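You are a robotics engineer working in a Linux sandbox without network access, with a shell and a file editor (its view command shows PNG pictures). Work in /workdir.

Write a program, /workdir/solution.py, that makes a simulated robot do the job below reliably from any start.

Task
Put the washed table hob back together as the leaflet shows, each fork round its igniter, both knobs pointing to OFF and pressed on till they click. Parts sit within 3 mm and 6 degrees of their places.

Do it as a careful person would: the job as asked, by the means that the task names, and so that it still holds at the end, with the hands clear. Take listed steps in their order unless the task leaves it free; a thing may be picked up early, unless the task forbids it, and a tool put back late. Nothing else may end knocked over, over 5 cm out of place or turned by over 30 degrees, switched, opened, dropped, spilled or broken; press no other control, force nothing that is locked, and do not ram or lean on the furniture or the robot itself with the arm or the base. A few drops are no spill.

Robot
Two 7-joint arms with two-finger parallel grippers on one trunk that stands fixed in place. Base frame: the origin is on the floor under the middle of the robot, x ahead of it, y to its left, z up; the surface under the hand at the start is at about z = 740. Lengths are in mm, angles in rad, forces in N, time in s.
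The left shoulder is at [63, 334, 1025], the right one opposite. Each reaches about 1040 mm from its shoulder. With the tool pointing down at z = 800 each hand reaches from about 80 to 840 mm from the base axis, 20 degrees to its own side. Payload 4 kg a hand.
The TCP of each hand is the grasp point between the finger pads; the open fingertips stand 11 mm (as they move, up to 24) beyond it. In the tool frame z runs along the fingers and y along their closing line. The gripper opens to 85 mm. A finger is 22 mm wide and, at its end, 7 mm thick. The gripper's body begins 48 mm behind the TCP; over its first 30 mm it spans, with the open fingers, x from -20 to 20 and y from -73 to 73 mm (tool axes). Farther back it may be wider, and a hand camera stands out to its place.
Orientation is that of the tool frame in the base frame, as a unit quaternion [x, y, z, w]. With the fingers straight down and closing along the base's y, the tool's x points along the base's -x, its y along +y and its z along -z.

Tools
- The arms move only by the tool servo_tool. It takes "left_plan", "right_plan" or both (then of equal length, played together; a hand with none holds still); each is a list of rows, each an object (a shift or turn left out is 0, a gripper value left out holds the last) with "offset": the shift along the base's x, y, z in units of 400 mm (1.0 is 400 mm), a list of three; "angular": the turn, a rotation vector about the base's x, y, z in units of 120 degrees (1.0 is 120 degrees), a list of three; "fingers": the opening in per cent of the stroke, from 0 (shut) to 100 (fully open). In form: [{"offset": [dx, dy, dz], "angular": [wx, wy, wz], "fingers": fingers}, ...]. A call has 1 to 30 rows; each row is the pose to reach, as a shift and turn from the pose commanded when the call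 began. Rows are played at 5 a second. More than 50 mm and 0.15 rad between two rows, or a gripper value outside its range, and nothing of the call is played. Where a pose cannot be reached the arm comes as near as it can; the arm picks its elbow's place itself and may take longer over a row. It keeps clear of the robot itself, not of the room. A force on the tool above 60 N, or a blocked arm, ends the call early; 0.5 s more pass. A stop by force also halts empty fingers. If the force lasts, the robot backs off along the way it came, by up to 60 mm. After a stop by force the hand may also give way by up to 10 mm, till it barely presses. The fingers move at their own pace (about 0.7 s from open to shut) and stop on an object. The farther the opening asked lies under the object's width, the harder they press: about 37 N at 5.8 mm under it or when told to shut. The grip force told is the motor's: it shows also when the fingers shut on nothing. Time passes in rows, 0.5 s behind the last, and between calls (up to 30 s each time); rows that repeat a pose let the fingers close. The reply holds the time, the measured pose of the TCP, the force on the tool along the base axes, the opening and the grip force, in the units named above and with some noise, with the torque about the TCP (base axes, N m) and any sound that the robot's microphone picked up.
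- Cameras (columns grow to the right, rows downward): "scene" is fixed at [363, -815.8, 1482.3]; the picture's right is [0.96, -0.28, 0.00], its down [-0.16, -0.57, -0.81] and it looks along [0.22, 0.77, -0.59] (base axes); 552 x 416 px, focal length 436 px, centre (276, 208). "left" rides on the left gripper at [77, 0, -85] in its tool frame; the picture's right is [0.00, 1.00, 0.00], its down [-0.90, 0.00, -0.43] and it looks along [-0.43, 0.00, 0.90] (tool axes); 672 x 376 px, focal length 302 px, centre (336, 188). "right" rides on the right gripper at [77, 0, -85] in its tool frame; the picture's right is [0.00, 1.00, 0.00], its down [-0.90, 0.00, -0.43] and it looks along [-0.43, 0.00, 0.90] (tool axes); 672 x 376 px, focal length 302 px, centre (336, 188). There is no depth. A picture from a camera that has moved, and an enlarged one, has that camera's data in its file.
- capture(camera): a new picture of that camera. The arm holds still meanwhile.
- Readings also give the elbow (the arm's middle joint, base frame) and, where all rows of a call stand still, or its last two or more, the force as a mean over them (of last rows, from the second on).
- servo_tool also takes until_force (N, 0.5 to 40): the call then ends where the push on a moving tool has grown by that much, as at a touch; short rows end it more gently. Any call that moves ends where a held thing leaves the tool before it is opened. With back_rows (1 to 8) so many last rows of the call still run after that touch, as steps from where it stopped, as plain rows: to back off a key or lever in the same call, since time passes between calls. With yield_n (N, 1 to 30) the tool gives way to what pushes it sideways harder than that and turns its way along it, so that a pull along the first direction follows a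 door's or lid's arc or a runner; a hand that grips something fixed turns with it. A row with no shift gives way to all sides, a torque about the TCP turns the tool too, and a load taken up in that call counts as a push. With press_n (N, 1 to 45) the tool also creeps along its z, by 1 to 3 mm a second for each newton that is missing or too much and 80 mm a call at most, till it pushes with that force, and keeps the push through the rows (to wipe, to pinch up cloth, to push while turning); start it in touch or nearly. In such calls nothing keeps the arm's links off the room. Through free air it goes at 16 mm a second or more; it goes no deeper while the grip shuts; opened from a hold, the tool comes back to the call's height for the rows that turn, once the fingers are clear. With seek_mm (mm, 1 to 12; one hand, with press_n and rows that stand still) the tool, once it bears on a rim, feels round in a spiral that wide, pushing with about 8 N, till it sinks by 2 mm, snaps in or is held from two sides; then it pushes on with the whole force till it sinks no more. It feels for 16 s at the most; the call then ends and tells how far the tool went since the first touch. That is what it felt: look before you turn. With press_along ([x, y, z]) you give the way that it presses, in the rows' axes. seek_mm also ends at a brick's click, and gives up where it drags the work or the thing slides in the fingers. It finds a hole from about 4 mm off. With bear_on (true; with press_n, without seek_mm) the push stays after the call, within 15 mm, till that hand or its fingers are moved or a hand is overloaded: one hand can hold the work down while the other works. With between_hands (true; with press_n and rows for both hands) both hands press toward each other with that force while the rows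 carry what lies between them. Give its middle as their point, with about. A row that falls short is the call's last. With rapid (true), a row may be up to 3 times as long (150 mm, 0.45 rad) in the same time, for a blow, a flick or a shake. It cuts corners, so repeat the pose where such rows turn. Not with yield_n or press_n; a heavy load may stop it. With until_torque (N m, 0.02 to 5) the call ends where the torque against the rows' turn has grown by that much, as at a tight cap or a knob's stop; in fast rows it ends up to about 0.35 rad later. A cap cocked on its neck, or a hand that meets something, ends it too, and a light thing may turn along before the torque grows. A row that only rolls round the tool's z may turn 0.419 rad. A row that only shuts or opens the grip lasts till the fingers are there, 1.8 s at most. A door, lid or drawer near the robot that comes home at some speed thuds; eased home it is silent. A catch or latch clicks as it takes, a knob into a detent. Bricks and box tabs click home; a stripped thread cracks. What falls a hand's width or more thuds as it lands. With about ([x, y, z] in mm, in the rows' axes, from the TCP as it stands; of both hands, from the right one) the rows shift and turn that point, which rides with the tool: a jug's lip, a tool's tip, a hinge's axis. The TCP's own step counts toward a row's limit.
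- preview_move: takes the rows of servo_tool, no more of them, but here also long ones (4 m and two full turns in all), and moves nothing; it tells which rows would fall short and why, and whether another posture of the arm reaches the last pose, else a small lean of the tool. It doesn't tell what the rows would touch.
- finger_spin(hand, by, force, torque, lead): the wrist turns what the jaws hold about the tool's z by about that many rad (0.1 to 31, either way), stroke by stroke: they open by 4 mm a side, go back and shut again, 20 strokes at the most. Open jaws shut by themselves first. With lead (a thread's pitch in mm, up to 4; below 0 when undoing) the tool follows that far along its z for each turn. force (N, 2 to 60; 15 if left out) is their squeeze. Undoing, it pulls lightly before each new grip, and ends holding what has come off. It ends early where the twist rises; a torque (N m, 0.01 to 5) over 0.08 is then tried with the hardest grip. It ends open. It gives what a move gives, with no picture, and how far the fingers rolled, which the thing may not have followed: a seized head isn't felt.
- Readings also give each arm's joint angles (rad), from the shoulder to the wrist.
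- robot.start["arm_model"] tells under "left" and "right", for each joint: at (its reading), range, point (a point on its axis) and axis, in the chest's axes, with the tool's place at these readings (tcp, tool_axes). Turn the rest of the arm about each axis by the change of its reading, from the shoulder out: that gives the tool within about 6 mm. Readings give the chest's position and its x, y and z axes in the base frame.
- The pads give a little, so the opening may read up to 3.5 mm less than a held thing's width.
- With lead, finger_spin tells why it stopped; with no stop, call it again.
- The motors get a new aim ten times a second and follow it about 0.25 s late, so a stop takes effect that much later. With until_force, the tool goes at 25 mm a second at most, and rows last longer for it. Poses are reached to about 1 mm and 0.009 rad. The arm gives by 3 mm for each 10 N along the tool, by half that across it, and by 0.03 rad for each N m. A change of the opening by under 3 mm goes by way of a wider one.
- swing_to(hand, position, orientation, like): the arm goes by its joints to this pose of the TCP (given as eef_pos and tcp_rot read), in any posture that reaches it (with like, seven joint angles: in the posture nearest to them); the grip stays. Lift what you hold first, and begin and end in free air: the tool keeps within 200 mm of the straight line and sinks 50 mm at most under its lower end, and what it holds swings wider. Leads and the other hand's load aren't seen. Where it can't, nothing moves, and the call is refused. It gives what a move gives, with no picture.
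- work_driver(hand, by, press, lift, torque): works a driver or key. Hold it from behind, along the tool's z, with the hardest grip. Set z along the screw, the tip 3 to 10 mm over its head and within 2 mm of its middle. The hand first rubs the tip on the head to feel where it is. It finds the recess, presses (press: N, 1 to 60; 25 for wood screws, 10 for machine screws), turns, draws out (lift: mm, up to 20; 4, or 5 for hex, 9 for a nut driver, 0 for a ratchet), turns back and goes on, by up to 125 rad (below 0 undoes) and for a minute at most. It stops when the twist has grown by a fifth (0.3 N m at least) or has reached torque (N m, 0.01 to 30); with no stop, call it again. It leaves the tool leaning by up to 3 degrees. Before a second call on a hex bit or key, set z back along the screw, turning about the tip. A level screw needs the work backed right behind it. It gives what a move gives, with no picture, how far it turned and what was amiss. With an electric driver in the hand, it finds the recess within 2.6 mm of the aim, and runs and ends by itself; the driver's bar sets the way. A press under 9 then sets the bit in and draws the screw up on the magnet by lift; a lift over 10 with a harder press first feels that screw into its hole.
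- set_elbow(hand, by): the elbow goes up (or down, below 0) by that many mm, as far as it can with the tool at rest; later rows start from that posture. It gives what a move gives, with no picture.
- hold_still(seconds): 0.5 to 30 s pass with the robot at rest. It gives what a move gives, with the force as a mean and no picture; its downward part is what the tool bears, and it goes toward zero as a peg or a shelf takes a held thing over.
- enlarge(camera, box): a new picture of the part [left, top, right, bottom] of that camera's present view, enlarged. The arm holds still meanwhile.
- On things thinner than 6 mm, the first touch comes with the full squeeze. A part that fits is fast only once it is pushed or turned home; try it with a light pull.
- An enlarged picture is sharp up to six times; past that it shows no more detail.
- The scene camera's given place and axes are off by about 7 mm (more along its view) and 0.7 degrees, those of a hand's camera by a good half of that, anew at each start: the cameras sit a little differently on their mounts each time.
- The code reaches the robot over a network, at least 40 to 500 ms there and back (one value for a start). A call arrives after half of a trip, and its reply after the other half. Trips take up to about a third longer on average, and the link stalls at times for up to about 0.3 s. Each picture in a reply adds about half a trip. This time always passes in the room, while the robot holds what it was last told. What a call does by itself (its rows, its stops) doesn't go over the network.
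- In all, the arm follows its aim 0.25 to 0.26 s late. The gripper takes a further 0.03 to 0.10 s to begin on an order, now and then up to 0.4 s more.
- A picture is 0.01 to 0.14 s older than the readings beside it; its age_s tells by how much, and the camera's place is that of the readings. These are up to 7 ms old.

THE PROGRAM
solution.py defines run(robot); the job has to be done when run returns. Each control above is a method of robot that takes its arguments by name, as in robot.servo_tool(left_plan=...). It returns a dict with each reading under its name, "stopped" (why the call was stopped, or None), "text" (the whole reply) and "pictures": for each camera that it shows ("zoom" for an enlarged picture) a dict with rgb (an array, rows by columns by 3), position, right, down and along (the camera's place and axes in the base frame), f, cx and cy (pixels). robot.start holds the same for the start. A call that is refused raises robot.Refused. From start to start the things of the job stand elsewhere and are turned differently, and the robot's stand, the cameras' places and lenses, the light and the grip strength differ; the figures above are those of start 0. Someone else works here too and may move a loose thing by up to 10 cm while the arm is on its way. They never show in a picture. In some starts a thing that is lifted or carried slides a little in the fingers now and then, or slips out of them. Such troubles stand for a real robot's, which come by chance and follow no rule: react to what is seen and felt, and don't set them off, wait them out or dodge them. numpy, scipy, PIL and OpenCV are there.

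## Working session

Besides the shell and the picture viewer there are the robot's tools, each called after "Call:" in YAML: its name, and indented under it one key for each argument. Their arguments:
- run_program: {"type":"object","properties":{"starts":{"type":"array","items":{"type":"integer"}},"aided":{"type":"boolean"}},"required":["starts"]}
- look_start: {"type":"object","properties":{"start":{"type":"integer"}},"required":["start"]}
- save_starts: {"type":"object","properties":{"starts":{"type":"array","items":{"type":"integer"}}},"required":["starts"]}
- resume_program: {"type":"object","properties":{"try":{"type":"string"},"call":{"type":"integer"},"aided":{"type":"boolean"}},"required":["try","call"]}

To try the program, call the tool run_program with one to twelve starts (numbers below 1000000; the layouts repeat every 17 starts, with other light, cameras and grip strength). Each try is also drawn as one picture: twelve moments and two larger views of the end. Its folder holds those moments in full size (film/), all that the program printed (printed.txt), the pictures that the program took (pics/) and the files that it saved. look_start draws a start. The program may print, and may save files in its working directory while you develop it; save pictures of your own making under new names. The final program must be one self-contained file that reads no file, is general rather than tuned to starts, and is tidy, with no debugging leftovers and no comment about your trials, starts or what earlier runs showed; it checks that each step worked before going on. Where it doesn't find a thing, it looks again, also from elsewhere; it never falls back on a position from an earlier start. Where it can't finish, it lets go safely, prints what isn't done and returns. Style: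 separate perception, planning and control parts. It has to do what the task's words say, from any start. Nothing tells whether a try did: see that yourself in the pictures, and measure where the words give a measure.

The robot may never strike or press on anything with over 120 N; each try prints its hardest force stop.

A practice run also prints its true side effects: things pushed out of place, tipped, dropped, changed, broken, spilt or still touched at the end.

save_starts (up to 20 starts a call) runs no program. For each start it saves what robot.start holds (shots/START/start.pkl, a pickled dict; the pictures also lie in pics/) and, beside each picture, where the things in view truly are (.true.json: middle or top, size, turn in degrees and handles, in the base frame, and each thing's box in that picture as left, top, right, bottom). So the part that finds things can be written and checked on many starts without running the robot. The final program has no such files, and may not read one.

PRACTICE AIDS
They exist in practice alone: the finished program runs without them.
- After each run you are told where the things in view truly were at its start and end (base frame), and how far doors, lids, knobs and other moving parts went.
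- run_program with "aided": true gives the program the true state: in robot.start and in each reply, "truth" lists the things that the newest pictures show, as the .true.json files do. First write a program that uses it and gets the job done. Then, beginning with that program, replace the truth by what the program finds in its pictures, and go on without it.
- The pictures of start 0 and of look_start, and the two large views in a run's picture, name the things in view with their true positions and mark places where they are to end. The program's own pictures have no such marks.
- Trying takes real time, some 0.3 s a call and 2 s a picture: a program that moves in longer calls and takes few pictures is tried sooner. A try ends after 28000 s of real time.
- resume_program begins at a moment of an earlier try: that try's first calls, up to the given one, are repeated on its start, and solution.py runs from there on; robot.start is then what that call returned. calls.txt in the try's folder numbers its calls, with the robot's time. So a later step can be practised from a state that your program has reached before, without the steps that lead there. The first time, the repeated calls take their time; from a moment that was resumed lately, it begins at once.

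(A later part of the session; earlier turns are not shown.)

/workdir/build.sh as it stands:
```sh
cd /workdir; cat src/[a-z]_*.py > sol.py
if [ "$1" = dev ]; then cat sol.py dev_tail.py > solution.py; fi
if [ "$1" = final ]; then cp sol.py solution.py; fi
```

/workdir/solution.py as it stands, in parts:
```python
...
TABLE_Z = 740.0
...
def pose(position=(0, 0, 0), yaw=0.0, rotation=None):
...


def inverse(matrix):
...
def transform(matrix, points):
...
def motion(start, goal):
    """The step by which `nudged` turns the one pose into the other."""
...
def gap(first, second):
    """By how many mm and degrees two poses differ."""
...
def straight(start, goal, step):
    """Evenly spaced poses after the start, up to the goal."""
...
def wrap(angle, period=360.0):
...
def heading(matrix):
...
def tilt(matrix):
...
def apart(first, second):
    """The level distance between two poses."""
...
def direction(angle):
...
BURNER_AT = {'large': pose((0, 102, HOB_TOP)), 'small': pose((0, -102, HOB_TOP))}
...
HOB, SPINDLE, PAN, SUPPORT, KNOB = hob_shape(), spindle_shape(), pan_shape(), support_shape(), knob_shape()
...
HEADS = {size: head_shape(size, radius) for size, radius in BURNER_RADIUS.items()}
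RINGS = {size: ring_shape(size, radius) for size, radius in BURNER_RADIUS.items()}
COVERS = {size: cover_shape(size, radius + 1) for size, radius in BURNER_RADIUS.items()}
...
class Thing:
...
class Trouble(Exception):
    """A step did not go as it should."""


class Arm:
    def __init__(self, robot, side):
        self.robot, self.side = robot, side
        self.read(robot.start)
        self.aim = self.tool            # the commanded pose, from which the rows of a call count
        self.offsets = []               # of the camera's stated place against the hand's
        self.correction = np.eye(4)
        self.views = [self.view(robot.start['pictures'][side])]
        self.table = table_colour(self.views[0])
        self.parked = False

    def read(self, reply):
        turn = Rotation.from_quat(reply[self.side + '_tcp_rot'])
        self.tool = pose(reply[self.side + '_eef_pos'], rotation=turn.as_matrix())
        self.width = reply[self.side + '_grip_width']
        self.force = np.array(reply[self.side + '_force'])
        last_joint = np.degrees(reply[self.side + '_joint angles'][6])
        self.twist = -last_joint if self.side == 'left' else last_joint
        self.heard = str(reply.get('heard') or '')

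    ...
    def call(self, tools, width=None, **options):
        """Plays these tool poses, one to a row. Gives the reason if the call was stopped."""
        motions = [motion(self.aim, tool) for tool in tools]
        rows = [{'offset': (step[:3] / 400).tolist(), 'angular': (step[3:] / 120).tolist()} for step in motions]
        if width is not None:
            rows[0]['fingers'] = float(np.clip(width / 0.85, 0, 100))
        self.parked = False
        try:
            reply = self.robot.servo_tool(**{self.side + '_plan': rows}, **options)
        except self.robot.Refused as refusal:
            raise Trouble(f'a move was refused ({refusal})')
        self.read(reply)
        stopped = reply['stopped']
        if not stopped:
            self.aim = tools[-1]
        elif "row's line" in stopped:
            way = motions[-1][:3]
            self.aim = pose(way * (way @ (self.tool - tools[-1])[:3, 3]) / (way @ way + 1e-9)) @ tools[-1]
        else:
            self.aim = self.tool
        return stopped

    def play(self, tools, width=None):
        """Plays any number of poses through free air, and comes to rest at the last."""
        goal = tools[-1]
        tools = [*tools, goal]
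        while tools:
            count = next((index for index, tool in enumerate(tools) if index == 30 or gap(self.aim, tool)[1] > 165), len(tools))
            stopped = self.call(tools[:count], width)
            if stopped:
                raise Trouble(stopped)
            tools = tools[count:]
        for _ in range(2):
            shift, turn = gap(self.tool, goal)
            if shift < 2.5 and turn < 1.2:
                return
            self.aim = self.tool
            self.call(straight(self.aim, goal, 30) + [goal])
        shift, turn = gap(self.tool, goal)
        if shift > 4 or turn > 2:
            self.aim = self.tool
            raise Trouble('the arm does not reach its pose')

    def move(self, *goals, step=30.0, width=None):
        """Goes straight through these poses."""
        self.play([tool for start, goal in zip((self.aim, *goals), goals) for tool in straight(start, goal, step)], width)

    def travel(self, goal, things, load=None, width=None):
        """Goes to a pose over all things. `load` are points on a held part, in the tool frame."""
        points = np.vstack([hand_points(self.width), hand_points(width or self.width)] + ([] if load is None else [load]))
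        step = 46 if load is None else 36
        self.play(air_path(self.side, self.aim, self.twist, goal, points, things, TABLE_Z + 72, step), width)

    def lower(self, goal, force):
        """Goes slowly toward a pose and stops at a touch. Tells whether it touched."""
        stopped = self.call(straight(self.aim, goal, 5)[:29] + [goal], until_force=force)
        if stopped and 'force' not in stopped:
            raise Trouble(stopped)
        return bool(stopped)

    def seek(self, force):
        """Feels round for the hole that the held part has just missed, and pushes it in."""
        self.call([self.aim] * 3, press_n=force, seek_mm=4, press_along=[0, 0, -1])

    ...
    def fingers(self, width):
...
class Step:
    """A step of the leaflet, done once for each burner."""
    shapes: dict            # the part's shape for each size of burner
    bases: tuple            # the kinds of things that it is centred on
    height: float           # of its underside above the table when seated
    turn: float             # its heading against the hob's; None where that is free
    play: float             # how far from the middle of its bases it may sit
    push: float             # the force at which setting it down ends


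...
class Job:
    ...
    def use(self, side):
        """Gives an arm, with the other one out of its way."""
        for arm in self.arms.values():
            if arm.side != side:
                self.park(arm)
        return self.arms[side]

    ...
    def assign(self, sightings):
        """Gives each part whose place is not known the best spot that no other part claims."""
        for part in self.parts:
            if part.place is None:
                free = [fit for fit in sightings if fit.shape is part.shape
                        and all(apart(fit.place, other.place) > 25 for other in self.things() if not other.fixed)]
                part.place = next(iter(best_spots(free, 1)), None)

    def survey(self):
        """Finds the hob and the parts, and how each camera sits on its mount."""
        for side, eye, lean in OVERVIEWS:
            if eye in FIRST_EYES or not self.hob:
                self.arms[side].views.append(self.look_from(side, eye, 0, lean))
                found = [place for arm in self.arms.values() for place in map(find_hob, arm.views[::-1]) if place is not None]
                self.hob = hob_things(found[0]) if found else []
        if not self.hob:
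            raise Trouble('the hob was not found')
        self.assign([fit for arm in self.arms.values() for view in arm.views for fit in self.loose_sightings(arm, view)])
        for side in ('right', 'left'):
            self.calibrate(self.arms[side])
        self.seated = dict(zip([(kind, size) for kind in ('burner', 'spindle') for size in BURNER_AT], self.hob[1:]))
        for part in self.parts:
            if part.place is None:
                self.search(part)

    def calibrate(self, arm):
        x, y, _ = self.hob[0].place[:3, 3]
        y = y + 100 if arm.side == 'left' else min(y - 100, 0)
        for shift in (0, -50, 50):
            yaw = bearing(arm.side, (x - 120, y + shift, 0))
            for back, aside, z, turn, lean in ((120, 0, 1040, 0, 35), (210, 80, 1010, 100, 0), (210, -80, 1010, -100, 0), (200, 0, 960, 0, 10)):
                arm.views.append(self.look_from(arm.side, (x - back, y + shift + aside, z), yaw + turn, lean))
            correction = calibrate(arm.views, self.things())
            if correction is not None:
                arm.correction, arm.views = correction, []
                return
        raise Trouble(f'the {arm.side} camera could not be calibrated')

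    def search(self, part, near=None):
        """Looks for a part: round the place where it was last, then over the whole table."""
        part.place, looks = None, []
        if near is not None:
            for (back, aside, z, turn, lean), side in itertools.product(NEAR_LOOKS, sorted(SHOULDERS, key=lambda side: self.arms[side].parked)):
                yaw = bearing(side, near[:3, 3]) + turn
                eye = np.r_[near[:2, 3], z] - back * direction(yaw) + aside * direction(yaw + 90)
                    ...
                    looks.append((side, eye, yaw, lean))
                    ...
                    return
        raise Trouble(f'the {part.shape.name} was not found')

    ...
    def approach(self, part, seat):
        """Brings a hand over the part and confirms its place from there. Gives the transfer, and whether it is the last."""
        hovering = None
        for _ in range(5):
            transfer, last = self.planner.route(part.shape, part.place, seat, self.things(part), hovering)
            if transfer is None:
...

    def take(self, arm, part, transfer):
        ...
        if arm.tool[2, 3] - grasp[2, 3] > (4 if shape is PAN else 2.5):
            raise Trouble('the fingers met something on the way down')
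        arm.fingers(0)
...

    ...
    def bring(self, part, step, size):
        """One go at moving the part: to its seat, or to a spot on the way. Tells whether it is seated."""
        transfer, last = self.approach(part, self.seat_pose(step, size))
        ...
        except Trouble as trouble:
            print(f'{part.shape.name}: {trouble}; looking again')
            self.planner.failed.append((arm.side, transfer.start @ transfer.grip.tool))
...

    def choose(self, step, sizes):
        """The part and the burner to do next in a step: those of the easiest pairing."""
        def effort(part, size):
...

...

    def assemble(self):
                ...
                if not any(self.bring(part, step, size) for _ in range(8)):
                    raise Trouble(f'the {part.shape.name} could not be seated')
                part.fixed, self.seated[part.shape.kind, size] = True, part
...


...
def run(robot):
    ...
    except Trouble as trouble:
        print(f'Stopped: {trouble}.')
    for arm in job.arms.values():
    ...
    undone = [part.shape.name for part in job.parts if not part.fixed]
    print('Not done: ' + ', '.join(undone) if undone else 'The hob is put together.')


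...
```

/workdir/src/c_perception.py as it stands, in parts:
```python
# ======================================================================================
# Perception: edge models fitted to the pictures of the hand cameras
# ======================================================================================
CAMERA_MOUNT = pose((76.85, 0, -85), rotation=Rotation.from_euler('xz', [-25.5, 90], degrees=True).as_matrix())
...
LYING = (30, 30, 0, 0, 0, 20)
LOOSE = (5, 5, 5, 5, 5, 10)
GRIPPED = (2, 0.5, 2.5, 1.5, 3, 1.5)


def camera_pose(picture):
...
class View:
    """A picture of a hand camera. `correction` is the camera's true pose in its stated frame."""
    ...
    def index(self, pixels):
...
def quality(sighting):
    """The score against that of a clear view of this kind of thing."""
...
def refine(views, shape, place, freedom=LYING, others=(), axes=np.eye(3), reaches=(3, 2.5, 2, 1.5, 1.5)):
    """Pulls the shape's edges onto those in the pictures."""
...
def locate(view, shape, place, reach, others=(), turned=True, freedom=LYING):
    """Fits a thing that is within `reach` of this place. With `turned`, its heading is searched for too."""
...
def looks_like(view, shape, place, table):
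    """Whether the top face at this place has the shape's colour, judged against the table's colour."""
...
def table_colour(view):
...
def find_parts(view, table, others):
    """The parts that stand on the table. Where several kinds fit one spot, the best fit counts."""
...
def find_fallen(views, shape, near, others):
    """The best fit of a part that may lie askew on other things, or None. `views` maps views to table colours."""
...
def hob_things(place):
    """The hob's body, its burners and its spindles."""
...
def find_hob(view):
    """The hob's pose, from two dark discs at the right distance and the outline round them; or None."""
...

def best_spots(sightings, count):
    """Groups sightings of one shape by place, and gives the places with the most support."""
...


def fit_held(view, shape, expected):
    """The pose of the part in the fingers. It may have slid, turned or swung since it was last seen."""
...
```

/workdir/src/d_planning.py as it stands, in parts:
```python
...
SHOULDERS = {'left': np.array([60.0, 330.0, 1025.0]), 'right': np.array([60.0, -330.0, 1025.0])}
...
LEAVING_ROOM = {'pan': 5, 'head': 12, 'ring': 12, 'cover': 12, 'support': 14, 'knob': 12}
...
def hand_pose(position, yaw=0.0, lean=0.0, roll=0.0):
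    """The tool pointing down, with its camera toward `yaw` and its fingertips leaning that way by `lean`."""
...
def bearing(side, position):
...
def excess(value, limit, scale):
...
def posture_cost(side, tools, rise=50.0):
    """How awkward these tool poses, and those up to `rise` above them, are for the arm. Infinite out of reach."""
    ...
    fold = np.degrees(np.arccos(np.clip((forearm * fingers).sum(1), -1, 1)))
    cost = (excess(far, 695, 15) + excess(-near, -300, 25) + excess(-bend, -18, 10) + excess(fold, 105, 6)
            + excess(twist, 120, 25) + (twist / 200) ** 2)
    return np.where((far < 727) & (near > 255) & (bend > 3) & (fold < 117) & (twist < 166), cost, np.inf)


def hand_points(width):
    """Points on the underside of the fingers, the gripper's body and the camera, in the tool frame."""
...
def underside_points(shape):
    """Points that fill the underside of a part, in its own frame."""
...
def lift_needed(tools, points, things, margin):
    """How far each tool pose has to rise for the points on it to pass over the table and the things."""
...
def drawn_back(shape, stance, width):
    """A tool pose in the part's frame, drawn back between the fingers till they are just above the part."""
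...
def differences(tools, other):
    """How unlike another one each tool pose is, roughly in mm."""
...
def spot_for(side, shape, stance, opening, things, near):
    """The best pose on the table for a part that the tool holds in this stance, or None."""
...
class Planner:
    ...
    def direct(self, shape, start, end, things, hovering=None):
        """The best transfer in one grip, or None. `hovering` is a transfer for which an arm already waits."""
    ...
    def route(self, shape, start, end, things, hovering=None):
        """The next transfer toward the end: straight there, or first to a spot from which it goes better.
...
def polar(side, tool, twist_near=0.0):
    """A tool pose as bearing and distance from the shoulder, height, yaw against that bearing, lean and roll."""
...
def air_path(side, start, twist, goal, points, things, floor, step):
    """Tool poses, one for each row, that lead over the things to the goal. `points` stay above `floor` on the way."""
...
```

```bash
cd /workdir && python3 - <<'E'
p='src/d_planning.py'; s=open(p).read()
s=s.replace('''    cost = (excess(far, 695, 15) + excess(-near, -300, 25) + excess(-bend, -18, 10) + excess(fold, 105, 6)
            + excess(twist, 120, 25) + (twist / 200) ** 2)
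    return np.where((far < 727) & (near > 255) & (bend > 3) & (fold < 117) & (twist < 166), cost, np.inf)
''','''    aside = wrist[:, 1] * np.sign(SHOULDERS[side][1])
    cost = (twist / 200) ** 2
    for value, easy, scale, limit in ((far, 695, 15, 727), (-near, -300, 25, -255), (-bend, -18, 10, -3), (fold, 105, 6, 117),
                                      (twist, 120, 25, 166), (aside, 330, 40, 430), (-aside, 480, 60, 630)):
        cost += np.where(value < limit, excess(value, easy, scale), np.inf)
    return cost
''')
open(p,'w').write(s)
E
cat > src/e_control.py <<'E'
# ======================================================================================
# Control: an arm with its gripper and camera, and the handling of one part
# ======================================================================================

class Trouble(Exception):
    """A step did not go as it should."""


class Arm:
    def __init__(self, robot, side):
        self.robot, self.side = robot, side
        self.clicked = False            # whether a click was heard since this was last reset
        self.parked = False
        self.read(robot.start)
        self.aim = self.tool            # the commanded pose, from which the rows of a call count
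        self.offsets = []               # of the camera's stated place against the hand's
        self.correction = np.eye(4)
        self.views = [self.view(robot.start['pictures'][side])]
        self.table = table_colour(self.views[0])

    def listen(self, reply):
        self.clicked |= any(sound in str(reply.get('heard')) for sound in ('snap', 'click'))
        return reply

    def read(self, reply):
        turn = Rotation.from_quat(reply[self.side + '_tcp_rot'])
        self.tool = pose(reply[self.side + '_eef_pos'], rotation=turn.as_matrix())
        self.width = reply[self.side + '_grip_width']
        last_joint = np.degrees(reply[self.side + '_joint angles'][6])
        self.twist = -last_joint if self.side == 'left' else last_joint

    def view(self, picture):
        tool = camera_pose(picture) @ inverse(CAMERA_MOUNT)
        self.offsets.append((tool - self.tool)[:3, 3])
        return View(picture, pose(-np.median(self.offsets, axis=0)) @ tool, self.width, self.correction)

    def look(self):
        return self.view(self.listen(self.robot.capture(camera=self.side))['pictures'][self.side])

    def call(self, tools, width=None, **options):
        """Plays these tool poses, one to a row. Gives the reason if the call was stopped."""
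        motions = [motion(self.aim, tool) for tool in tools]
        rows = [{'offset': (step[:3] / 400).tolist(), 'angular': (step[3:] / 120).tolist()} for step in motions]
        if width is not None:
            rows[0]['fingers'] = float(np.clip(width / 0.85, 0, 100))
        self.parked = False
        try:
            reply = self.listen(self.robot.servo_tool(**{self.side + '_plan': rows}, **options))
        except self.robot.Refused as refusal:
            raise Trouble(f'a move was refused ({refusal})')
        self.read(reply)
        stopped = reply['stopped']
        if not stopped:
            self.aim = self.tool if 'press_n' in options else tools[-1]
        elif "row's line" in stopped:
            way = motions[-1][:3]
            self.aim = pose(way * (way @ (self.tool - tools[-1])[:3, 3]) / (way @ way + 1e-9)) @ tools[-1]
        else:
            self.aim = self.tool
        return stopped

    def play(self, tools, width=None):
        """Plays any number of poses through free air, and comes to rest at the last."""
        goal = tools[-1]
        tools = [*tools, goal]
        while tools:
            rows = list(itertools.takewhile(lambda tool: gap(self.aim, tool)[1] < 165, tools[:30]))
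            stopped = self.call(rows, width)
            if stopped:
                raise Trouble(stopped)
            tools = tools[len(rows):]
        for _ in range(2):
            if np.all(gap(self.tool, goal) < (2.5, 1.2)):
                return
            self.aim = self.tool
            self.call((straight(self.aim, goal, 30) + [goal])[:30])
        if np.any(gap(self.tool, goal) > (4, 2)):
            self.aim = self.tool
            raise Trouble('the arm does not reach its pose')

    def move(self, *goals, step=30.0, width=None):
        """Goes straight through these poses."""
        legs = zip((self.aim, *goals), goals)
        self.play([tool for start, goal in legs for tool in straight(start, goal, step)], width)

    def drop_to(self, goal):
        """Goes level till it is over a pose, and then down to it."""
        self.move(pose((0, 0, max(self.aim[2, 3] - goal[2, 3], 0))) @ goal, goal)

    def rise(self, height, step=25.0):
        self.move(pose((0, 0, height)) @ self.aim, step=step)

    def travel(self, goal, things, load=None, width=None):
        """Goes to a pose over all things. `load` are points on a held part, in the tool frame."""
        points = np.vstack([hand_points(self.width), hand_points(width or self.width) if load is None else load])
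        step = 46 if load is None else 36
        self.play(air_path(self.side, self.aim, self.twist, goal, points, things, TABLE_Z + 72, step), width)

    def feel(self, goal, force, step):
        """Goes slowly toward a pose and stops at a touch."""
        step = max(step, gap(self.aim, goal)[0] / 28)
        stopped = self.call(straight(self.aim, goal, step) + [goal], until_force=force)
        if stopped and 'force' not in stopped:
            raise Trouble(stopped)

    def seek(self, force):
        """Feels round for the hole that the held part has just missed, and pushes it in."""
        self.call([self.aim] * 3, press_n=force, seek_mm=4, press_along=[0, 0, -1])


class Hold:
    """An arm's hold on one part, from gripping it to letting it go. `things` are all the others."""

    def __init__(self, arm, shape, grip, things):
        self.arm, self.shape, self.grip, self.things = arm, shape, grip, things
        self.held = inverse(grip.holding)       # the part's pose in the tool frame
        self.leaving = grip.width + LEAVING_ROOM[shape.kind]
        self.lifted = False

    @property
    def place(self):
        return self.arm.tool @ self.held

    def check_grip(self):
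        if self.arm.width < 1 or abs(self.arm.width - self.grip.width) > 3.5:
            raise Trouble(f'the fingers are {self.arm.width:.1f} mm apart instead of {self.grip.width:.1f}')

    def take(self, place):
        """Grips the part at this place and lifts it a little."""
        arm, grip = self.arm, self.grip
        arm.drop_to(place @ drawn_back(self.shape, grip.taking, grip.width))
        arm.feel(place @ grip.taking, 3.5, 3)
        if (arm.tool - place @ grip.taking)[2, 3] > 3.5:
            raise Trouble('the fingers met something on the way down')
        arm.call([arm.aim] * 2, 0)
        self.check_grip()
        self.lifted = True
        arm.move(pose((0, 0, 25)) @ place @ grip.holding, step=10)
        self.check_grip()

    def carry(self, end):
        """Carries the part to where the camera sees both it and the place where it is to end."""
        goal = end @ inverse(self.held)
        hover = pose((0 if self.shape in (PAN, SUPPORT) else -28) * direction(heading(goal))) @ goal
        load = transform(self.held, underside_points(self.shape))
        lift = lift_needed(np.array([goal, hover]), np.vstack([load, hand_points(self.arm.width)]), self.things, 12)
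        self.arm.travel(pose((0, 0, max(*lift, 26))) @ hover, self.things, load)
        self.check_grip()

    def watch(self):
        """Takes a picture, and notes from it how the part lies in the fingers."""
        view = self.arm.look()
        fit = fit_held(view, self.shape, view.tool @ self.held)
        if quality(fit) < 0.55:
            raise Trouble('it cannot be made out in the fingers')
        self.held = inverse(view.tool) @ fit.place
        return view

    def lower(self, end, push, slack=1.5):
        """Lowers the part onto a place till it bears there. Gives how far short of it that was."""
        arm, goal = self.arm, end @ inverse(self.held)
        if not np.isfinite(posture_cost(arm.side, goal[None], 15)[0]):
            raise Trouble('it has slid too far in the fingers')
        if arm.tool[2, 3] < goal[2, 3] + 15:
            arm.rise(max(goal[2, 3] + 16 - arm.aim[2, 3], 5))
        arm.drop_to(pose((0, 0, 16)) @ goal)
        arm.feel(pose((0, 0, -slack - 0.3 * push)) @ goal, push, 2)
        self.check_grip()
        return (arm.tool - goal)[2, 3]

    def let_go(self):
        """Eases off, opens, and draws the fingers away from the part."""
        arm, stance = self.arm, self.grip.holding
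        opening = max(arm.width, self.grip.width - 1) + LEAVING_ROOM[self.shape.kind]
        arm.call([pose((0, 0, max((arm.tool - arm.aim)[2, 3], 0) + 1)) @ arm.aim] * 2, opening)
        clear = arm.aim @ inverse(stance) @ drawn_back(self.shape, stance, self.grip.width)
        arm.move(clear, pose((0, 0, 32)) @ clear, step=20)

    def put_aside(self):
        """Gets rid of the part after a trouble: onto a free spot of the table, or else onto what is beneath it."""
        if not self.lifted or self.arm.width < 1:
            return
        try:
            for stance in (inverse(self.held), self.grip.holding):
                spot = spot_for(self.arm.side, self.shape, stance, self.leaving, self.things, self.place)
                if spot is not None:
                    self.held = inverse(stance)
                    self.arm.rise(25)
                    self.carry(spot)
                    self.lower(spot, 4, slack=8)
                    return
        except Trouble as trouble:
            print(f'{self.shape.name}: {trouble}')
        if self.arm.width >= 1:
            self.arm.feel(pose((0, 0, TABLE_Z - 5 - self.place[2, 3])) @ self.arm.aim, 4, 3)


E
cat > src/f_job.py <<'E'
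# ======================================================================================
# The job: keeping track of the things, and the steps of the leaflet
# ======================================================================================

# Views of the whole table: the arm, the camera's place, and the tool's lean. The first four are always taken.
OVERVIEWS = [('left', (560, 380, 1160), 0), ('left', (620, 380, 1160), 28),
             ('right', (560, -180, 1160), 0), ('right', (620, -180, 1160), 28),
             ('left', (620, 130, 1160), 28), ('left', (560, 100, 1130), 0),
             ('left', (620, 540, 1130), 20), ('right', (620, -50, 1130), 28)]
# Views of one spot: how far the camera is short of it and to its side, its height, and the tool's turn and lean.
NEAR_LOOKS = [(0, 0, 1080, 0, 25), (-100, 0, 1070, 0, 0), (100, 0, 1070, 0, 38), (-100, 0, 1070, 90, 0),
              (-100, 0, 1070, -90, 0)]
CALIBRATION_LOOKS = [(120, 0, 1040, 0, 35), (210, 80, 1010, 100, 0), (210, -80, 1010, -100, 0), (200, 0, 960, 0, 10)]


def camera_at(eye, yaw, lean):
    """The tool pose that brings the hand camera to a point."""
    return hand_pose(eye, yaw, lean) @ pose(-CAMERA_MOUNT[:3, 3])


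class Workplace:
    """The two arms, and what they have seen of the hob and the parts."""

    def __init__(self, robot, shapes):
        self.arms = {side: Arm(robot, side) for side in SHOULDERS}
        self.parts = [Thing(shape) for shape in shapes]
        self.hob = []

    def things(self, but=None):
        return [thing for thing in self.hob + self.parts if thing.place is not None and thing is not but]

    def use(self, side):
        """Gives an arm, with the other one out of its way."""
        for arm in self.arms.values():
            if arm.side != side:
                self.park(arm)
        return self.arms[side]

    def park(self, arm):
        if not arm.parked:
            outward = np.sign(SHOULDERS[arm.side][1])
            self.go(arm, hand_pose((350, 480 * outward, 990), 25 * outward))
            arm.parked = True

    def go(self, arm, goal):
        """Takes an empty hand to a pose that need not be met exactly."""
        try:
            arm.travel(goal, self.things(), width=85)
        except Trouble as trouble:
            print(f'{arm.side} arm: {trouble}')

    def look_from(self, side, tool):
        self.go(self.use(side), tool)
        return self.arms[side].look()

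    def loose_sightings(self, arm, view):
        """The parts on the table in a view, without the pictures of them on the leaflet behind the hob."""
        def on_table(place):
            x, y, _ = transform(inverse(hob), place[:3, 3])
            return not (-150 < x < 95 and abs(y) < 200) and not (abs(y) < 250 and place[0, 3] > hob[0, 3] + 170)

        hob, fixed = self.hob[0].place, [thing for thing in self.things() if thing.fixed]
        return [fit for fit in find_parts(view, arm.table, fixed) if on_table(fit.place)]

    def assign(self, sightings):
        """Gives each part whose place is not known the best spot that no other part claims."""
        for part in self.parts:
            if part.place is None:
                part.place = best_spot([fit for fit in sightings if fit.shape is part.shape and all(
                    apart(fit.place, other.place) > 25 for other in self.things() if not other.fixed)])

    def survey(self):
        """Finds the hob and the parts, and how each camera sits on its mount."""
        for number, (side, eye, lean) in enumerate(OVERVIEWS):
            if number < 4 or not self.hob:
                self.arms[side].views.append(self.look_from(side, camera_at(eye, 0, lean)))
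                found = find_hob(self.arms[side].views[-1])
                self.hob = self.hob or ([] if found is None else hob_things(found))
        if not self.hob:
            raise Trouble('the hob was not found')
        self.assign([fit for arm in self.arms.values() for view in arm.views for fit in self.loose_sightings(arm, view)])
        for side in ('right', 'left'):
            self.calibrate(self.arms[side])
        for part in self.parts:
            if part.place is None:
                self.search(part)

    def calibrate(self, arm):
        x, y, _ = self.hob[0].place[:3, 3]
        y = y + 100 if arm.side == 'left' else min(y - 100, 0)
        for shift in (0, -50, 50):
            yaw = bearing(arm.side, (x - 120, y + shift, 0))
            for back, aside, z, turn, lean in CALIBRATION_LOOKS:
                arm.views.append(self.look_from(arm.side, camera_at((x - back, y + shift + aside, z), yaw + turn, lean)))
            correction = calibrate(arm.views, self.things())
            if correction is not None:
                arm.correction, arm.views = correction, []
                return
        raise Trouble(f'the {arm.side} camera could not be calibrated')

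    def near_looks(self, point):
        """Arms and tool poses that give good views of a point; those of the arm that is not parked first."""
        looks = []
        for side in sorted(SHOULDERS, key=lambda side: self.arms[side].parked):
            for back, aside, z, turn, lean in NEAR_LOOKS:
                yaw = bearing(side, point) + turn
                tool = camera_at(np.r_[point[:2], z] - back * direction(yaw) + aside * direction(yaw + 90), yaw, lean)
                if posture_cost(side, tool[None], 0)[0] < 8:
                    looks.append((side, tool))
        return looks

    def search(self, part, near=None):
        """Looks for a part round the place where it was last, on and off the table; then over the whole table."""
        part.place, views = None, {}
        looks = [] if near is None else self.near_looks(near[:3, 3])[:4]
        for number, (side, tool) in enumerate(looks + [(side, camera_at(eye, 0, lean)) for side, eye, lean in OVERVIEWS]):
            view = self.look_from(side, tool)
            self.assign(self.loose_sightings(self.arms[side], view))
            views = dict([*views.items(), (view, self.arms[side].table)][-2:])
            if part.place is None and 0 < number < len(looks):
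                fit = find_fallen(views, part.shape, near[:3, 3], self.things())
                part.place = fit and settled(fit.place)
            if part.place is not None:
                return
        raise Trouble(f'the {part.shape.name} was not found')


@dataclass
class Step:
    """A step of the leaflet, done once for each burner."""
    shapes: dict            # the part's shape for each size of burner
    bases: tuple            # the kinds of things that it is centred on; it rests on or against the last
    height: float           # of its underside above the table when seated
    turn: float             # its heading against the hob's; None where that is free
    play: float             # how far from the middle of its bases it may sit
    push: float             # the force at which setting it down ends


LEAFLET = [Step(dict.fromkeys(BURNER_AT, PAN), ('burner',), 50, None, 2.4, 4),
           Step(HEADS, ('burner',), 57, 180, 1.8, 4),
           Step(RINGS, ('burner', 'head'), 76, None, 1.8, 4),
           Step(COVERS, ('burner', 'ring'), 81, None, 2.0, 4),
           Step(dict.fromkeys(BURNER_AT, SUPPORT), ('burner', 'pan'), 50, 45, 2.0, 5),
           Step(dict.fromkeys(BURNER_AT, KNOB), ('spindle',), 52, 0, 1.8, 16)]


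def misfits(shape, place, seat, step):
    """How far a part is off its seat sideways, in height, at its rim and in heading, as shares of what may be."""
    turn = 0 if step.turn is None else wrap(heading(place) - heading(seat), shape.period)
    rim = np.radians(tilt(place)) * shape.radius
    return np.abs([apart(place, seat) / step.play, (place - seat)[2, 3] / 3, rim / 2.2, turn / 4])


class Assembly:
    def __init__(self, robot):
        self.site = Workplace(robot, [shape for step in LEAFLET for shape in step.shapes.values()])
        self.planner = Planner()
        self.seated = {}    # (kind, size) -> the thing that is in its place on the hob

    def seat_pose(self, step, size):
        middle = np.mean([self.seated[kind, size].place[:2, 3] for kind in step.bases], axis=0)
        return pose(np.r_[middle, TABLE_Z + step.height], heading(self.site.hob[0].place) + (step.turn or 0))

    def confirm(self, arm, part):
        """Tells whether a picture shows the part about where it is thought to be, and notes its exact place."""
        view, others = arm.look(), [thing for thing in self.site.things(part) if thing.fixed]
        on_table = part.place[2, 3] < TABLE_Z + 0.5
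        fit = locate(view, part.shape, part.place, 12 if on_table else 5, others, freedom=LYING if on_table else PROPPED)
        if quality(fit) > 0.72 and fit.cover > 0.4 and looks_like(view, part.shape, fit.place, arm.table):
            part.place = fit.place
            return True
        return False

    def approach(self, part, seat):
        """Brings a hand over the part and confirms its place from there.

        Gives the transfer, and whether it ends at the seat.
        """
        hovering = None
        for _ in range(5):
            transfer, last = self.planner.route(part.shape, part.place, seat, self.site.things(part), hovering)
            if transfer is None:
                raise Trouble('no grip takes it to its place')
            arm = self.site.use(transfer.side)
            if hovering and hovering.side == transfer.side and differences(transfer.grasp, hovering.grasp) < 30:
                return transfer, last
            over = pose((0, 0, part.shape.height + 38)) @ transfer.grasp
            try:
                arm.travel(over, self.site.things(), width=transfer.opening)
            except Trouble:
                self.planner.failed.append(transfer)
                raise
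            hovering = transfer if self.confirm(arm, part) else None
            if not hovering:
                self.site.search(part, part.place)
        raise Trouble('its place could not be confirmed')

    def sight_base(self, view, step, size, part):
        """Measures anew the thing that the part is to rest on."""
        base = self.seated[step.bases[-1], size]
        fit = locate(view, base.shape, base.place, 3, [*self.site.things(base), part], turned=False)
        if quality(fit) > 0.65 and fit.cover > 0.25:
            base.place = pose((fit.place - base.place)[:3, 3] / 2) @ base.place

    def seat(self, hold, end, step, size):
        """Lowers the held part into its place, and corrects it till a picture shows it there."""
        arm, shape = hold.arm, hold.shape
        arm.clicked, planned = False, end @ hold.grip.holding
        for lowered in range(5):
            view = hold.watch()
            if not lowered:
                self.sight_base(view, step, size, Thing(shape, hold.place))
            seat = self.seat_pose(step, size)
            if lowered and misfits(shape, hold.place, seat, step).max() < 1 and (arm.clicked or shape is not KNOB):
                return
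            if lowered < 4:
                arm.clicked = False
                short = hold.lower(pose(seat[:3, 3], heading(planned @ hold.held if step.turn is None else end)), step.push)
                if shape is KNOB and not arm.clicked:
                    arm.seek(22)
                elif lowered and short > 2.5 and shape is not PAN:
                    arm.seek(8)
        raise Trouble('it does not go into its place')

    def inspect(self, arm, part, step, size):
        """Tells from a picture whether the part, now free of the fingers, sits in its place."""
        view, seat, others = arm.look(), self.seat_pose(step, size), self.site.things(part)
        level = locate(view, part.shape, pose(np.r_[part.place[:2, 3], seat[2, 3]], heading(part.place)), 6, others,
                       turned=part.shape is not SUPPORT)
        free = refine([view], part.shape, level.place, LOOSE, others)
        off = np.r_[misfits(part.shape, level.place, seat, step)[[0, 3]], misfits(part.shape, free.place, seat, step)[1:3]]
        sits = quality(level) > 0.6 and off.max() < 1
        if sits:
            part.place = level.place
        return sits

    def bring(self, part, step, size):
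        """One go at moving the part: to its seat, or to a spot on the way. Tells whether it is seated."""
        transfer, last = self.approach(part, self.seat_pose(step, size))
        hold = Hold(self.site.arms[transfer.side], part.shape, transfer.grip, self.site.things(part))
        part.place, troubled = None, False
        try:
            hold.take(transfer.start)
            hold.carry(transfer.end)
            if last:
                self.seat(hold, transfer.end, step, size)
            else:
                hold.watch()
                hold.lower(transfer.end, 4, slack=4)
        except Trouble as trouble:
            print(f'{part.shape.name}: {trouble}')
            self.planner.failed.append(transfer)
            troubled = True
            hold.put_aside()
        finally:
            part.place = hold.place
            hold.let_go()
        if not troubled and not last:
            part.place = settled(part.place)
            return False
        if not troubled and self.inspect(hold.arm, part, step, size):
            return True
        self.site.search(part, part.place)
        return (part.shape is not KNOB or (hold.arm.clicked and not troubled)) and self.lies_seated(part, step, size)

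    def lies_seated(self, part, step, size):
        return misfits(part.shape, part.place, self.seat_pose(step, size), step).max() < 1

    def choose(self, step, sizes):
        """The part and the burner to do next in a step: those of the easiest pairing."""
        def effort(part, size):
            seat = self.seat_pose(step, size)
            transfer = self.planner.direct(part.shape, part.place, seat, self.site.things(part))
            return (transfer.cost if transfer else 30) + apart(part.place, seat) / 200

        loose = [part for part in self.site.parts if not part.fixed and part.shape in step.shapes.values()]
        pairings = [list(zip(parts, sizes)) for parts in itertools.permutations(loose, len(sizes))
                    if all(part.shape is step.shapes[size] for part, size in zip(parts, sizes))]
        return min(pairings, key=lambda pairs: sum(effort(*pair) for pair in pairs))[0]

    def fit(self, part, step, size):
        """Seats one part, in as many goes as it takes."""
        for _ in range(8):
            try:
                if part.place is None:
                    self.site.search(part)
                if self.bring(part, step, size):
                    part.fixed, self.seated[part.shape.kind, size] = True, part
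                    return
            except Trouble as trouble:
                print(f'{part.shape.name}: {trouble}')
                if part.place is None:
                    break
        raise Trouble(f'the {part.shape.name} could not be seated')

    def assemble(self):
        self.site.survey()
        self.seated = dict(zip(itertools.product(('burner', 'spindle'), BURNER_AT), self.site.hob[1:]))
        for step in LEAFLET:
            sizes = list(BURNER_AT)
            while sizes:
                part, size = self.choose(step, sizes)
                self.fit(part, step, size)
                sizes.remove(size)


def run(robot):
    assembly = Assembly(robot)
    try:
        assembly.assemble()
    except Trouble as trouble:
        print(f'Stopped: {trouble}.')
    for arm in assembly.site.arms.values():
        assembly.site.park(arm)
    undone = [part.shape.name for part in assembly.site.parts if not part.fixed]
    print('Not done: ' + ', '.join(undone) if undone else 'The hob is put together.')
E
python3 - <<'E'
p='src/c_perception.py'; s=open(p).read()
a=s.index('def best_spots('); b=s.index('def fit_held(')
s=s[:a]+'''def best_spot(sightings):
    """Groups sightings of one shape by place, and gives the place with the most support; or None."""
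    def support(group):
        return sum(quality(fit) * fit.cover - 0.55 for fit in group)

    groups = []
    for fit in sorted(sightings, key=lambda fit: -quality(fit) * fit.cover):
        group = next((group for group in groups if apart(group[0].place, fit.place) < 25), None)
        if group is None:
            groups.append([fit])
        else:
            group.append(fit)
    best = max(groups, key=support, default=[])
    return best[0].place if support(best) > 0.2 else None


def settled(place):
    """The pose, laid flat on the table if it is nearly so."""
    flat = place[2, 3] < TABLE_Z + 4 and tilt(place) < 4
    return pose(np.r_[place[:2, 3], TABLE_Z], heading(place)) if flat else place


'''+s[b:]
s=s.replace("LOOSE = (5, 5, 5, 5, 5, 10)\n","LOOSE = (5, 5, 5, 5, 5, 10)\nPROPPED = (5, 5, 1, 1, 1, 10)\n")
open(p,'w').write(s)
E
cat > dev_tail.py <<'E'


# ---------------- development only
import pickle as _pk, time as _tm, traceback as _tb
_LOG = []
_TXT = []
_print = print
def _dp(*a): _TXT.append(' '.join(str(x) for x in a))
def print(*a): _dp('!!', *a); _print('#%d' % _R[0].n, *a)
class _Rec:
    def __init__(s, r): s._r = r; s.start = r.start; s.Refused = r.Refused; s.n = 0; s.t = 0; s.last = dict(r.start)
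    def __getattr__(s, name):
        f = getattr(s._r, name)
        def g(**kw):
            r = f(**kw); s.n += 1; s.t = r.get('clock', s.t); s.last.update(r)
            rec = {k: v for k, v in r.items() if k not in ('pictures', 'text')}
            if 'pictures' in r and r['pictures']:
                rec['pictures'] = {c: dict(p, rgb=cv2.imencode('.png', p['rgb'])[1]) for c, p in r['pictures'].items()}
            _LOG.append(('call', s.n, name, kw, rec))
            opts = {k: v for k, v in kw.items() if not k.endswith('_plan')}
            if (r.get('heard') or (r['stopped'] and 'until_force' not in opts) or 'press_n' in opts):
                _dp('     call', s.n, opts, 'stopped:', str(r['stopped'])[:160], 'heard:', r.get('heard'))
            return r
        return g
def _pp(p):
    return 'None' if p is None else '(%.1f %.1f %.1f h%.1f t%.1f)' % (*p[:3, 3], heading(p), tilt(p))
_R = [None]; _depth = [0]; _show = [False]; _ctx = ['']
def _wrapf(name):
    f = globals()[name]
    def g(view, shape, place, *a, **k):
        _depth[0] += 1
        try: r = f(view, shape, place, *a, **k)
        finally: _depth[0] -= 1
        if _depth[0] == 0 and _show[0]:
            if name == 'refine': view = view[0]
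            d = (r.place - place)[:3, 3]; ax = view.tool[:3, :3] if name == 'fit_held' else np.eye(3)
            rv = Rotation.from_matrix(r.place[:3, :3] @ place[:3, :3].T).as_rotvec(degrees=True)
            _dp('   #%d %-10s %-8s %-17s q%.2f c%.2f d[%.1f %.1f %.1f] r[%.1f %.1f %.1f] %s' % (_R[0].n, _ctx[0], name, shape.name, quality(r), r.cover, *(d @ ax), *(rv @ ax), _pp(r.place)))
            oth = k.get('others', a[1] if name != 'fit_held' and len(a) > 1 else ())
            _LOG.append(('fit', _R[0].n, name, shape.name, place, r.place, r.score, view.tool, view.width, inverse(view.stated) @ view.camera, [(o.shape.name, o.place) for o in oth], _ctx[0], r.cover))
        return r
    globals()[name] = g
for _n in ('locate', 'fit_held', 'refine'): _wrapf(_n)
def _quiet(obj, name):
    f = getattr(obj, name)
    def g(*a, **k):
        old = _show[0]; _show[0] = False
        try: return f(*a, **k)
        finally: _show[0] = old
    setattr(obj, name, g)
_quiet(Workplace, 'survey'); _quiet(Workplace, 'search')
def _after(obj, name, fn=None):
    f = getattr(obj, name)
    def g(*a, **k):
        old = _ctx[0]; _ctx[0] = name
        try: r = f(*a, **k)
        finally: _ctx[0] = old
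        if fn: fn(r, *a, **k)
        return r
    setattr(obj, name, g)
def _tr(r, job, part, seat):
    t, last = r; a = polar(t.side, t.grasp); b = polar(t.side, t.end @ t.grip.holding)
    _dp('%.0fs %s %s last=%s cost %.1f lean %.0f from az%.0f d%.0f tw%.0f to az%.0f d%.0f tw%.0f' % (_R[0].t, part.shape.name, t.side, last, t.cost, a[4], a[0], a[1], a[3], b[0], b[1], b[3]))
def _F(arm): return _R[0].last[arm.side + '_force']
_after(Assembly, 'approach', _tr)
for _n in ('confirm', 'sight_base'): _after(Assembly, _n)
_after(Hold, 'watch')
_after(Hold, 'take', lambda r, h, p: _dp('   #%d took w%.1f F%s' % (_R[0].n, h.arm.width, _F(h.arm))))
_after(Hold, 'lower', lambda r, h, end, *a, **k: _dp('   #%d lower short %.1f off %s F%s' % (_R[0].n, r, (h.place - end)[:2, 3].round(1), _F(h.arm))))
_after(Assembly, 'inspect', lambda r, job, arm, part, step, size: (_dp if r else print)('   => inspect', part.shape.name, r))
_after(Workplace, 'search', lambda r, job, part, *a: print('   search', part.shape.name, _pp(part.place)))
_after(Workplace, 'calibrate', lambda r, job, arm: _dp('%.0fs calib' % _R[0].t, arm.side, arm.correction[:3, 3].round(1), Rotation.from_matrix(arm.correction[:3, :3]).as_rotvec(degrees=True).round(2), _pp(job.hob[0].place)))
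_mis = misfits
def misfits(shape, place, seat, step):
    r = _mis(shape, place, seat, step); _dp('      misfit', _ctx[0], r.round(2)); _LOG.append(('mis', _R[0].n, shape.name, _ctx[0], r, place, seat)); return r
_run = run
def run(robot):
    _LOG.clear(); _TXT.clear(); _R[0] = _Rec(robot); _show[0] = True; t0 = _tm.time()
    _LOG.append(('start', {k: v for k, v in robot.start.items() if k != 'pictures'}, {c: dict(p, rgb=cv2.imencode('.png', p['rgb'])[1]) for c, p in robot.start['pictures'].items()}))
    try: _run(_R[0])
    except Exception: print(_tb.format_exc())
    finally:
        _pk.dump(_LOG, open('log.pkl', 'wb')); print('robot %.0fs real %.0fs' % (_R[0].t, _tm.time() - t0))
        open('dev.txt', 'w').write('\n'.join(_TXT) + '\n')
E
sh build.sh dev && python3 -m pyflakes solution.py 2>&1 | head; python3 tp.py | cut -c1-150; cat t10.py
```

```text
python3.13: No module named pyflakes
 0 n=12  |l -10> -20 0.1 |r   8> -27 0.2 |l 0.5 |l 1.3 |l 1.4 |l 1.6 |l 1.2 |l 2.5 |l 0.6 |r 0.5 |r 4.3 |l 4.1  0.5s
 1 n=12  |l  32>  18 0.1 |l  20>  17 0.1 |r 1.8 |l 0.5 |l 1.7 |l 1.0 |r 1.2 |l 1.3 |r 0.0 |l 0.0 |r 5.2 |l 5.5  0.5s
 2 n=12  |l  -3> -17 0.1 |r  -4> -26 0.1 |l 1.5 |l 1.1 |l 1.0 |l 1.4 |l 1.2 |l 1.7 |l 0.1 |r 0.1 |l 2.6 |r 0.8  0.5s
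 3 n=12  |l  -9> -15 0.1 |r   6> -23 0.1 |l 2.2 |l 2.6 |l 1.2 |l 1.3 |l 1.1 |l 1.7 |l 0.1 |r 2.3 |l 4.5 |l 0.6  0.6s
 4 n=12  |l  -3>  -9 0.1 |r  14> -18 0.2 |l 1.2 |r 2.4 |l 0.9 |r 1.4 |l 1.2 |l 2.4 |l 0.0 |r 0.0 |l 0.6 |r 0.8  0.6s
 5 n=12  |l -10>  -9 0.1 |r  18> -20 0.2 |l 0.5 |l 0.8 |l 0.9 |r 1.3 |l 1.1 |l 1.3 |l 0.0 |r 0.1 |l 0.6 |r 0.8  0.7s
 6 n=12  |l -13> -13 0.1 |r   8> -11 0.2 |l 0.7 |r 2.2 |l 0.9 |r 1.0 |l 1.1 |r 1.2 |l 0.1 |r 0.6 |l 4.1 |r 0.8  0.6s
 7 n=12  |l -16> -21 0.1 |l -34> -19 0.1 |l 0.4 |l 0.6 |l 0.8 |l 1.0 |l 1.1 |l 1.5 |l 0.1 |r 0.5 |l 0.7 |l 0.7  0.6s
 8 n=12  |l  -5> -15 0.1 |r  14> -36 0.2 |l 1.3 |l 1.4 |l 0.8 |l 1.3 |l 1.2 |l 1.6 |l 0.1 |l 1.2 |l 0.6 |l 0.8  0.5s
 9 n=12  |l -17> -14 0.1 |r  -7> -37 0.1 |l 0.6 |l 1.2 |l 0.8 |l 1.7 |l 1.2 |l 1.8 |l 0.2 |r 0.6 |l 1.3 |l 0.7  0.5s
10 n=12  |l  -1> -21 0.1 |r  13> -16 0.2 |l 1.4 |r 1.4 |l 0.9 |l 1.0 |l 1.2 |l 1.2 |l 0.1 |r 0.0 |l 4.2 |l 0.8  0.5s
11 n=12  |l   8> -16 0.2 |r  -7> -10 0.1 |l 0.4 |r 0.8 |l 0.8 |r 1.3 |l 1.1 |l 1.6 |l 0.1 |r 0.1 |l 0.9 |r 0.6  0.5s
12 n=12  |l   2>  -3 0.1 |r  10> -27 0.2 |l 0.5 |r 2.6 |l 1.1 |r 2.2 |l 1.2 |r 2.1 |l 0.1 |r 0.2 |l 0.6 |r 0.6  0.5s
13 n=12  |l  -8> -17 0.3 |r  -1> -25 0.2 |l 0.5 |r 3.6 |l 0.8 |r 1.8 |l 1.2 |r 2.2 |l 0.2 |r 0.2 |l 0.9 |r 0.6  0.5s
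14 n=12  |r  11> -17 0.2 |l   5> -19 0.2 |l 1.5 |r 5.6 |l 0.8 |l 1.0 |r 1.1 |l 1.2 |r 0.0 |l 0.1 |l 1.9 |l 4.1  0.6s
15 n=12  |l -15>  -8 0.1 |r   4> -17 0.2 |l 0.8 |l 1.1 |l 1.5 |l 1.6 |l 1.1 |l 1.9 |l 0.2 |r 0.2 |l 0.6 |r 0.8  0.8s
16 n=12  |l  -7> -25 0.1 |r   1> -46 0.2 |l 0.4 |l 1.1 |l 0.8 |l 1.2 |l 1.2 |l 1.2 |l 1.1 |r 3.6 |*l 6.9 |l 1.8  3.1s
from tv import *
import time
C=pickle.load(open('data/cal.pkl','rb'))
for st in (1,2,5,8,10,16):
    D,T=pickle.load(open(f'runs/016_start{st}/survey.pkl','rb'))
    truth=[tplace(t) for t in T if t['name'] in SH]; hobT=[p for s,p in truth if s is HOB][0]
    V=[mk(d[2],d[3]) for d in D]; t=time.time(); S=[]; hs=[]
    tab={h:table_colour(V[i]) for h,i in (('left',2),('right',8))}
    for i in (0,1,2,3,8,9):
        h=find_hob(V[i]); hs.append('-' if h is None else '%.0f/%.0f'%(apart(h,hobT),wrap(heading(h)-heading(hobT))))
        if h is not None: hob=h
    line=''
    for i in (0,1,2,3,8,9):
        F=find_parts(V[i],tab[D[i][0]],others=hob_things(hob)); S+=F
        for f in F:
            s,p=min(truth,key=lambda a:apart(a[1],f.place))
            if s is not f.shape or apart(p,f.place)>20: print('   FALSE',i,f.shape.name,s.name,f.place[:2,3].round(),round(quality(f),2))
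    cnt=[sum(f.shape is s and apart(p,f.place)<20 for f in S) for s,p in truth if s is not HOB]
    print(st,hs,np.array(cnt),'t %.1f'%(time.time()-t))
    for h in ('left','right'):
        things=hob_things(hob)+[Thing(s,max([f for f in S if f.shape is s and apart(p,f.place)<20],key=lambda f:f.score*f.cover).place) for s,p in truth if s is not HOB]
        t=time.time(); c=calibrate([v for v,d in zip(V,D) if d[0]==h],things); c0=C[st,h][0]
        e=inverse(c0)@c
        print('  ',h,e[:3,3].round(2),Rotation.from_matrix(e[:3,:3]).as_rotvec(degrees=True).round(2),(things[0].place-hobT)[:2,3].round(1),round(wrap(heading(things[0].place)-heading(hobT)),2),'t %.1f'%(time.time()-t))
```

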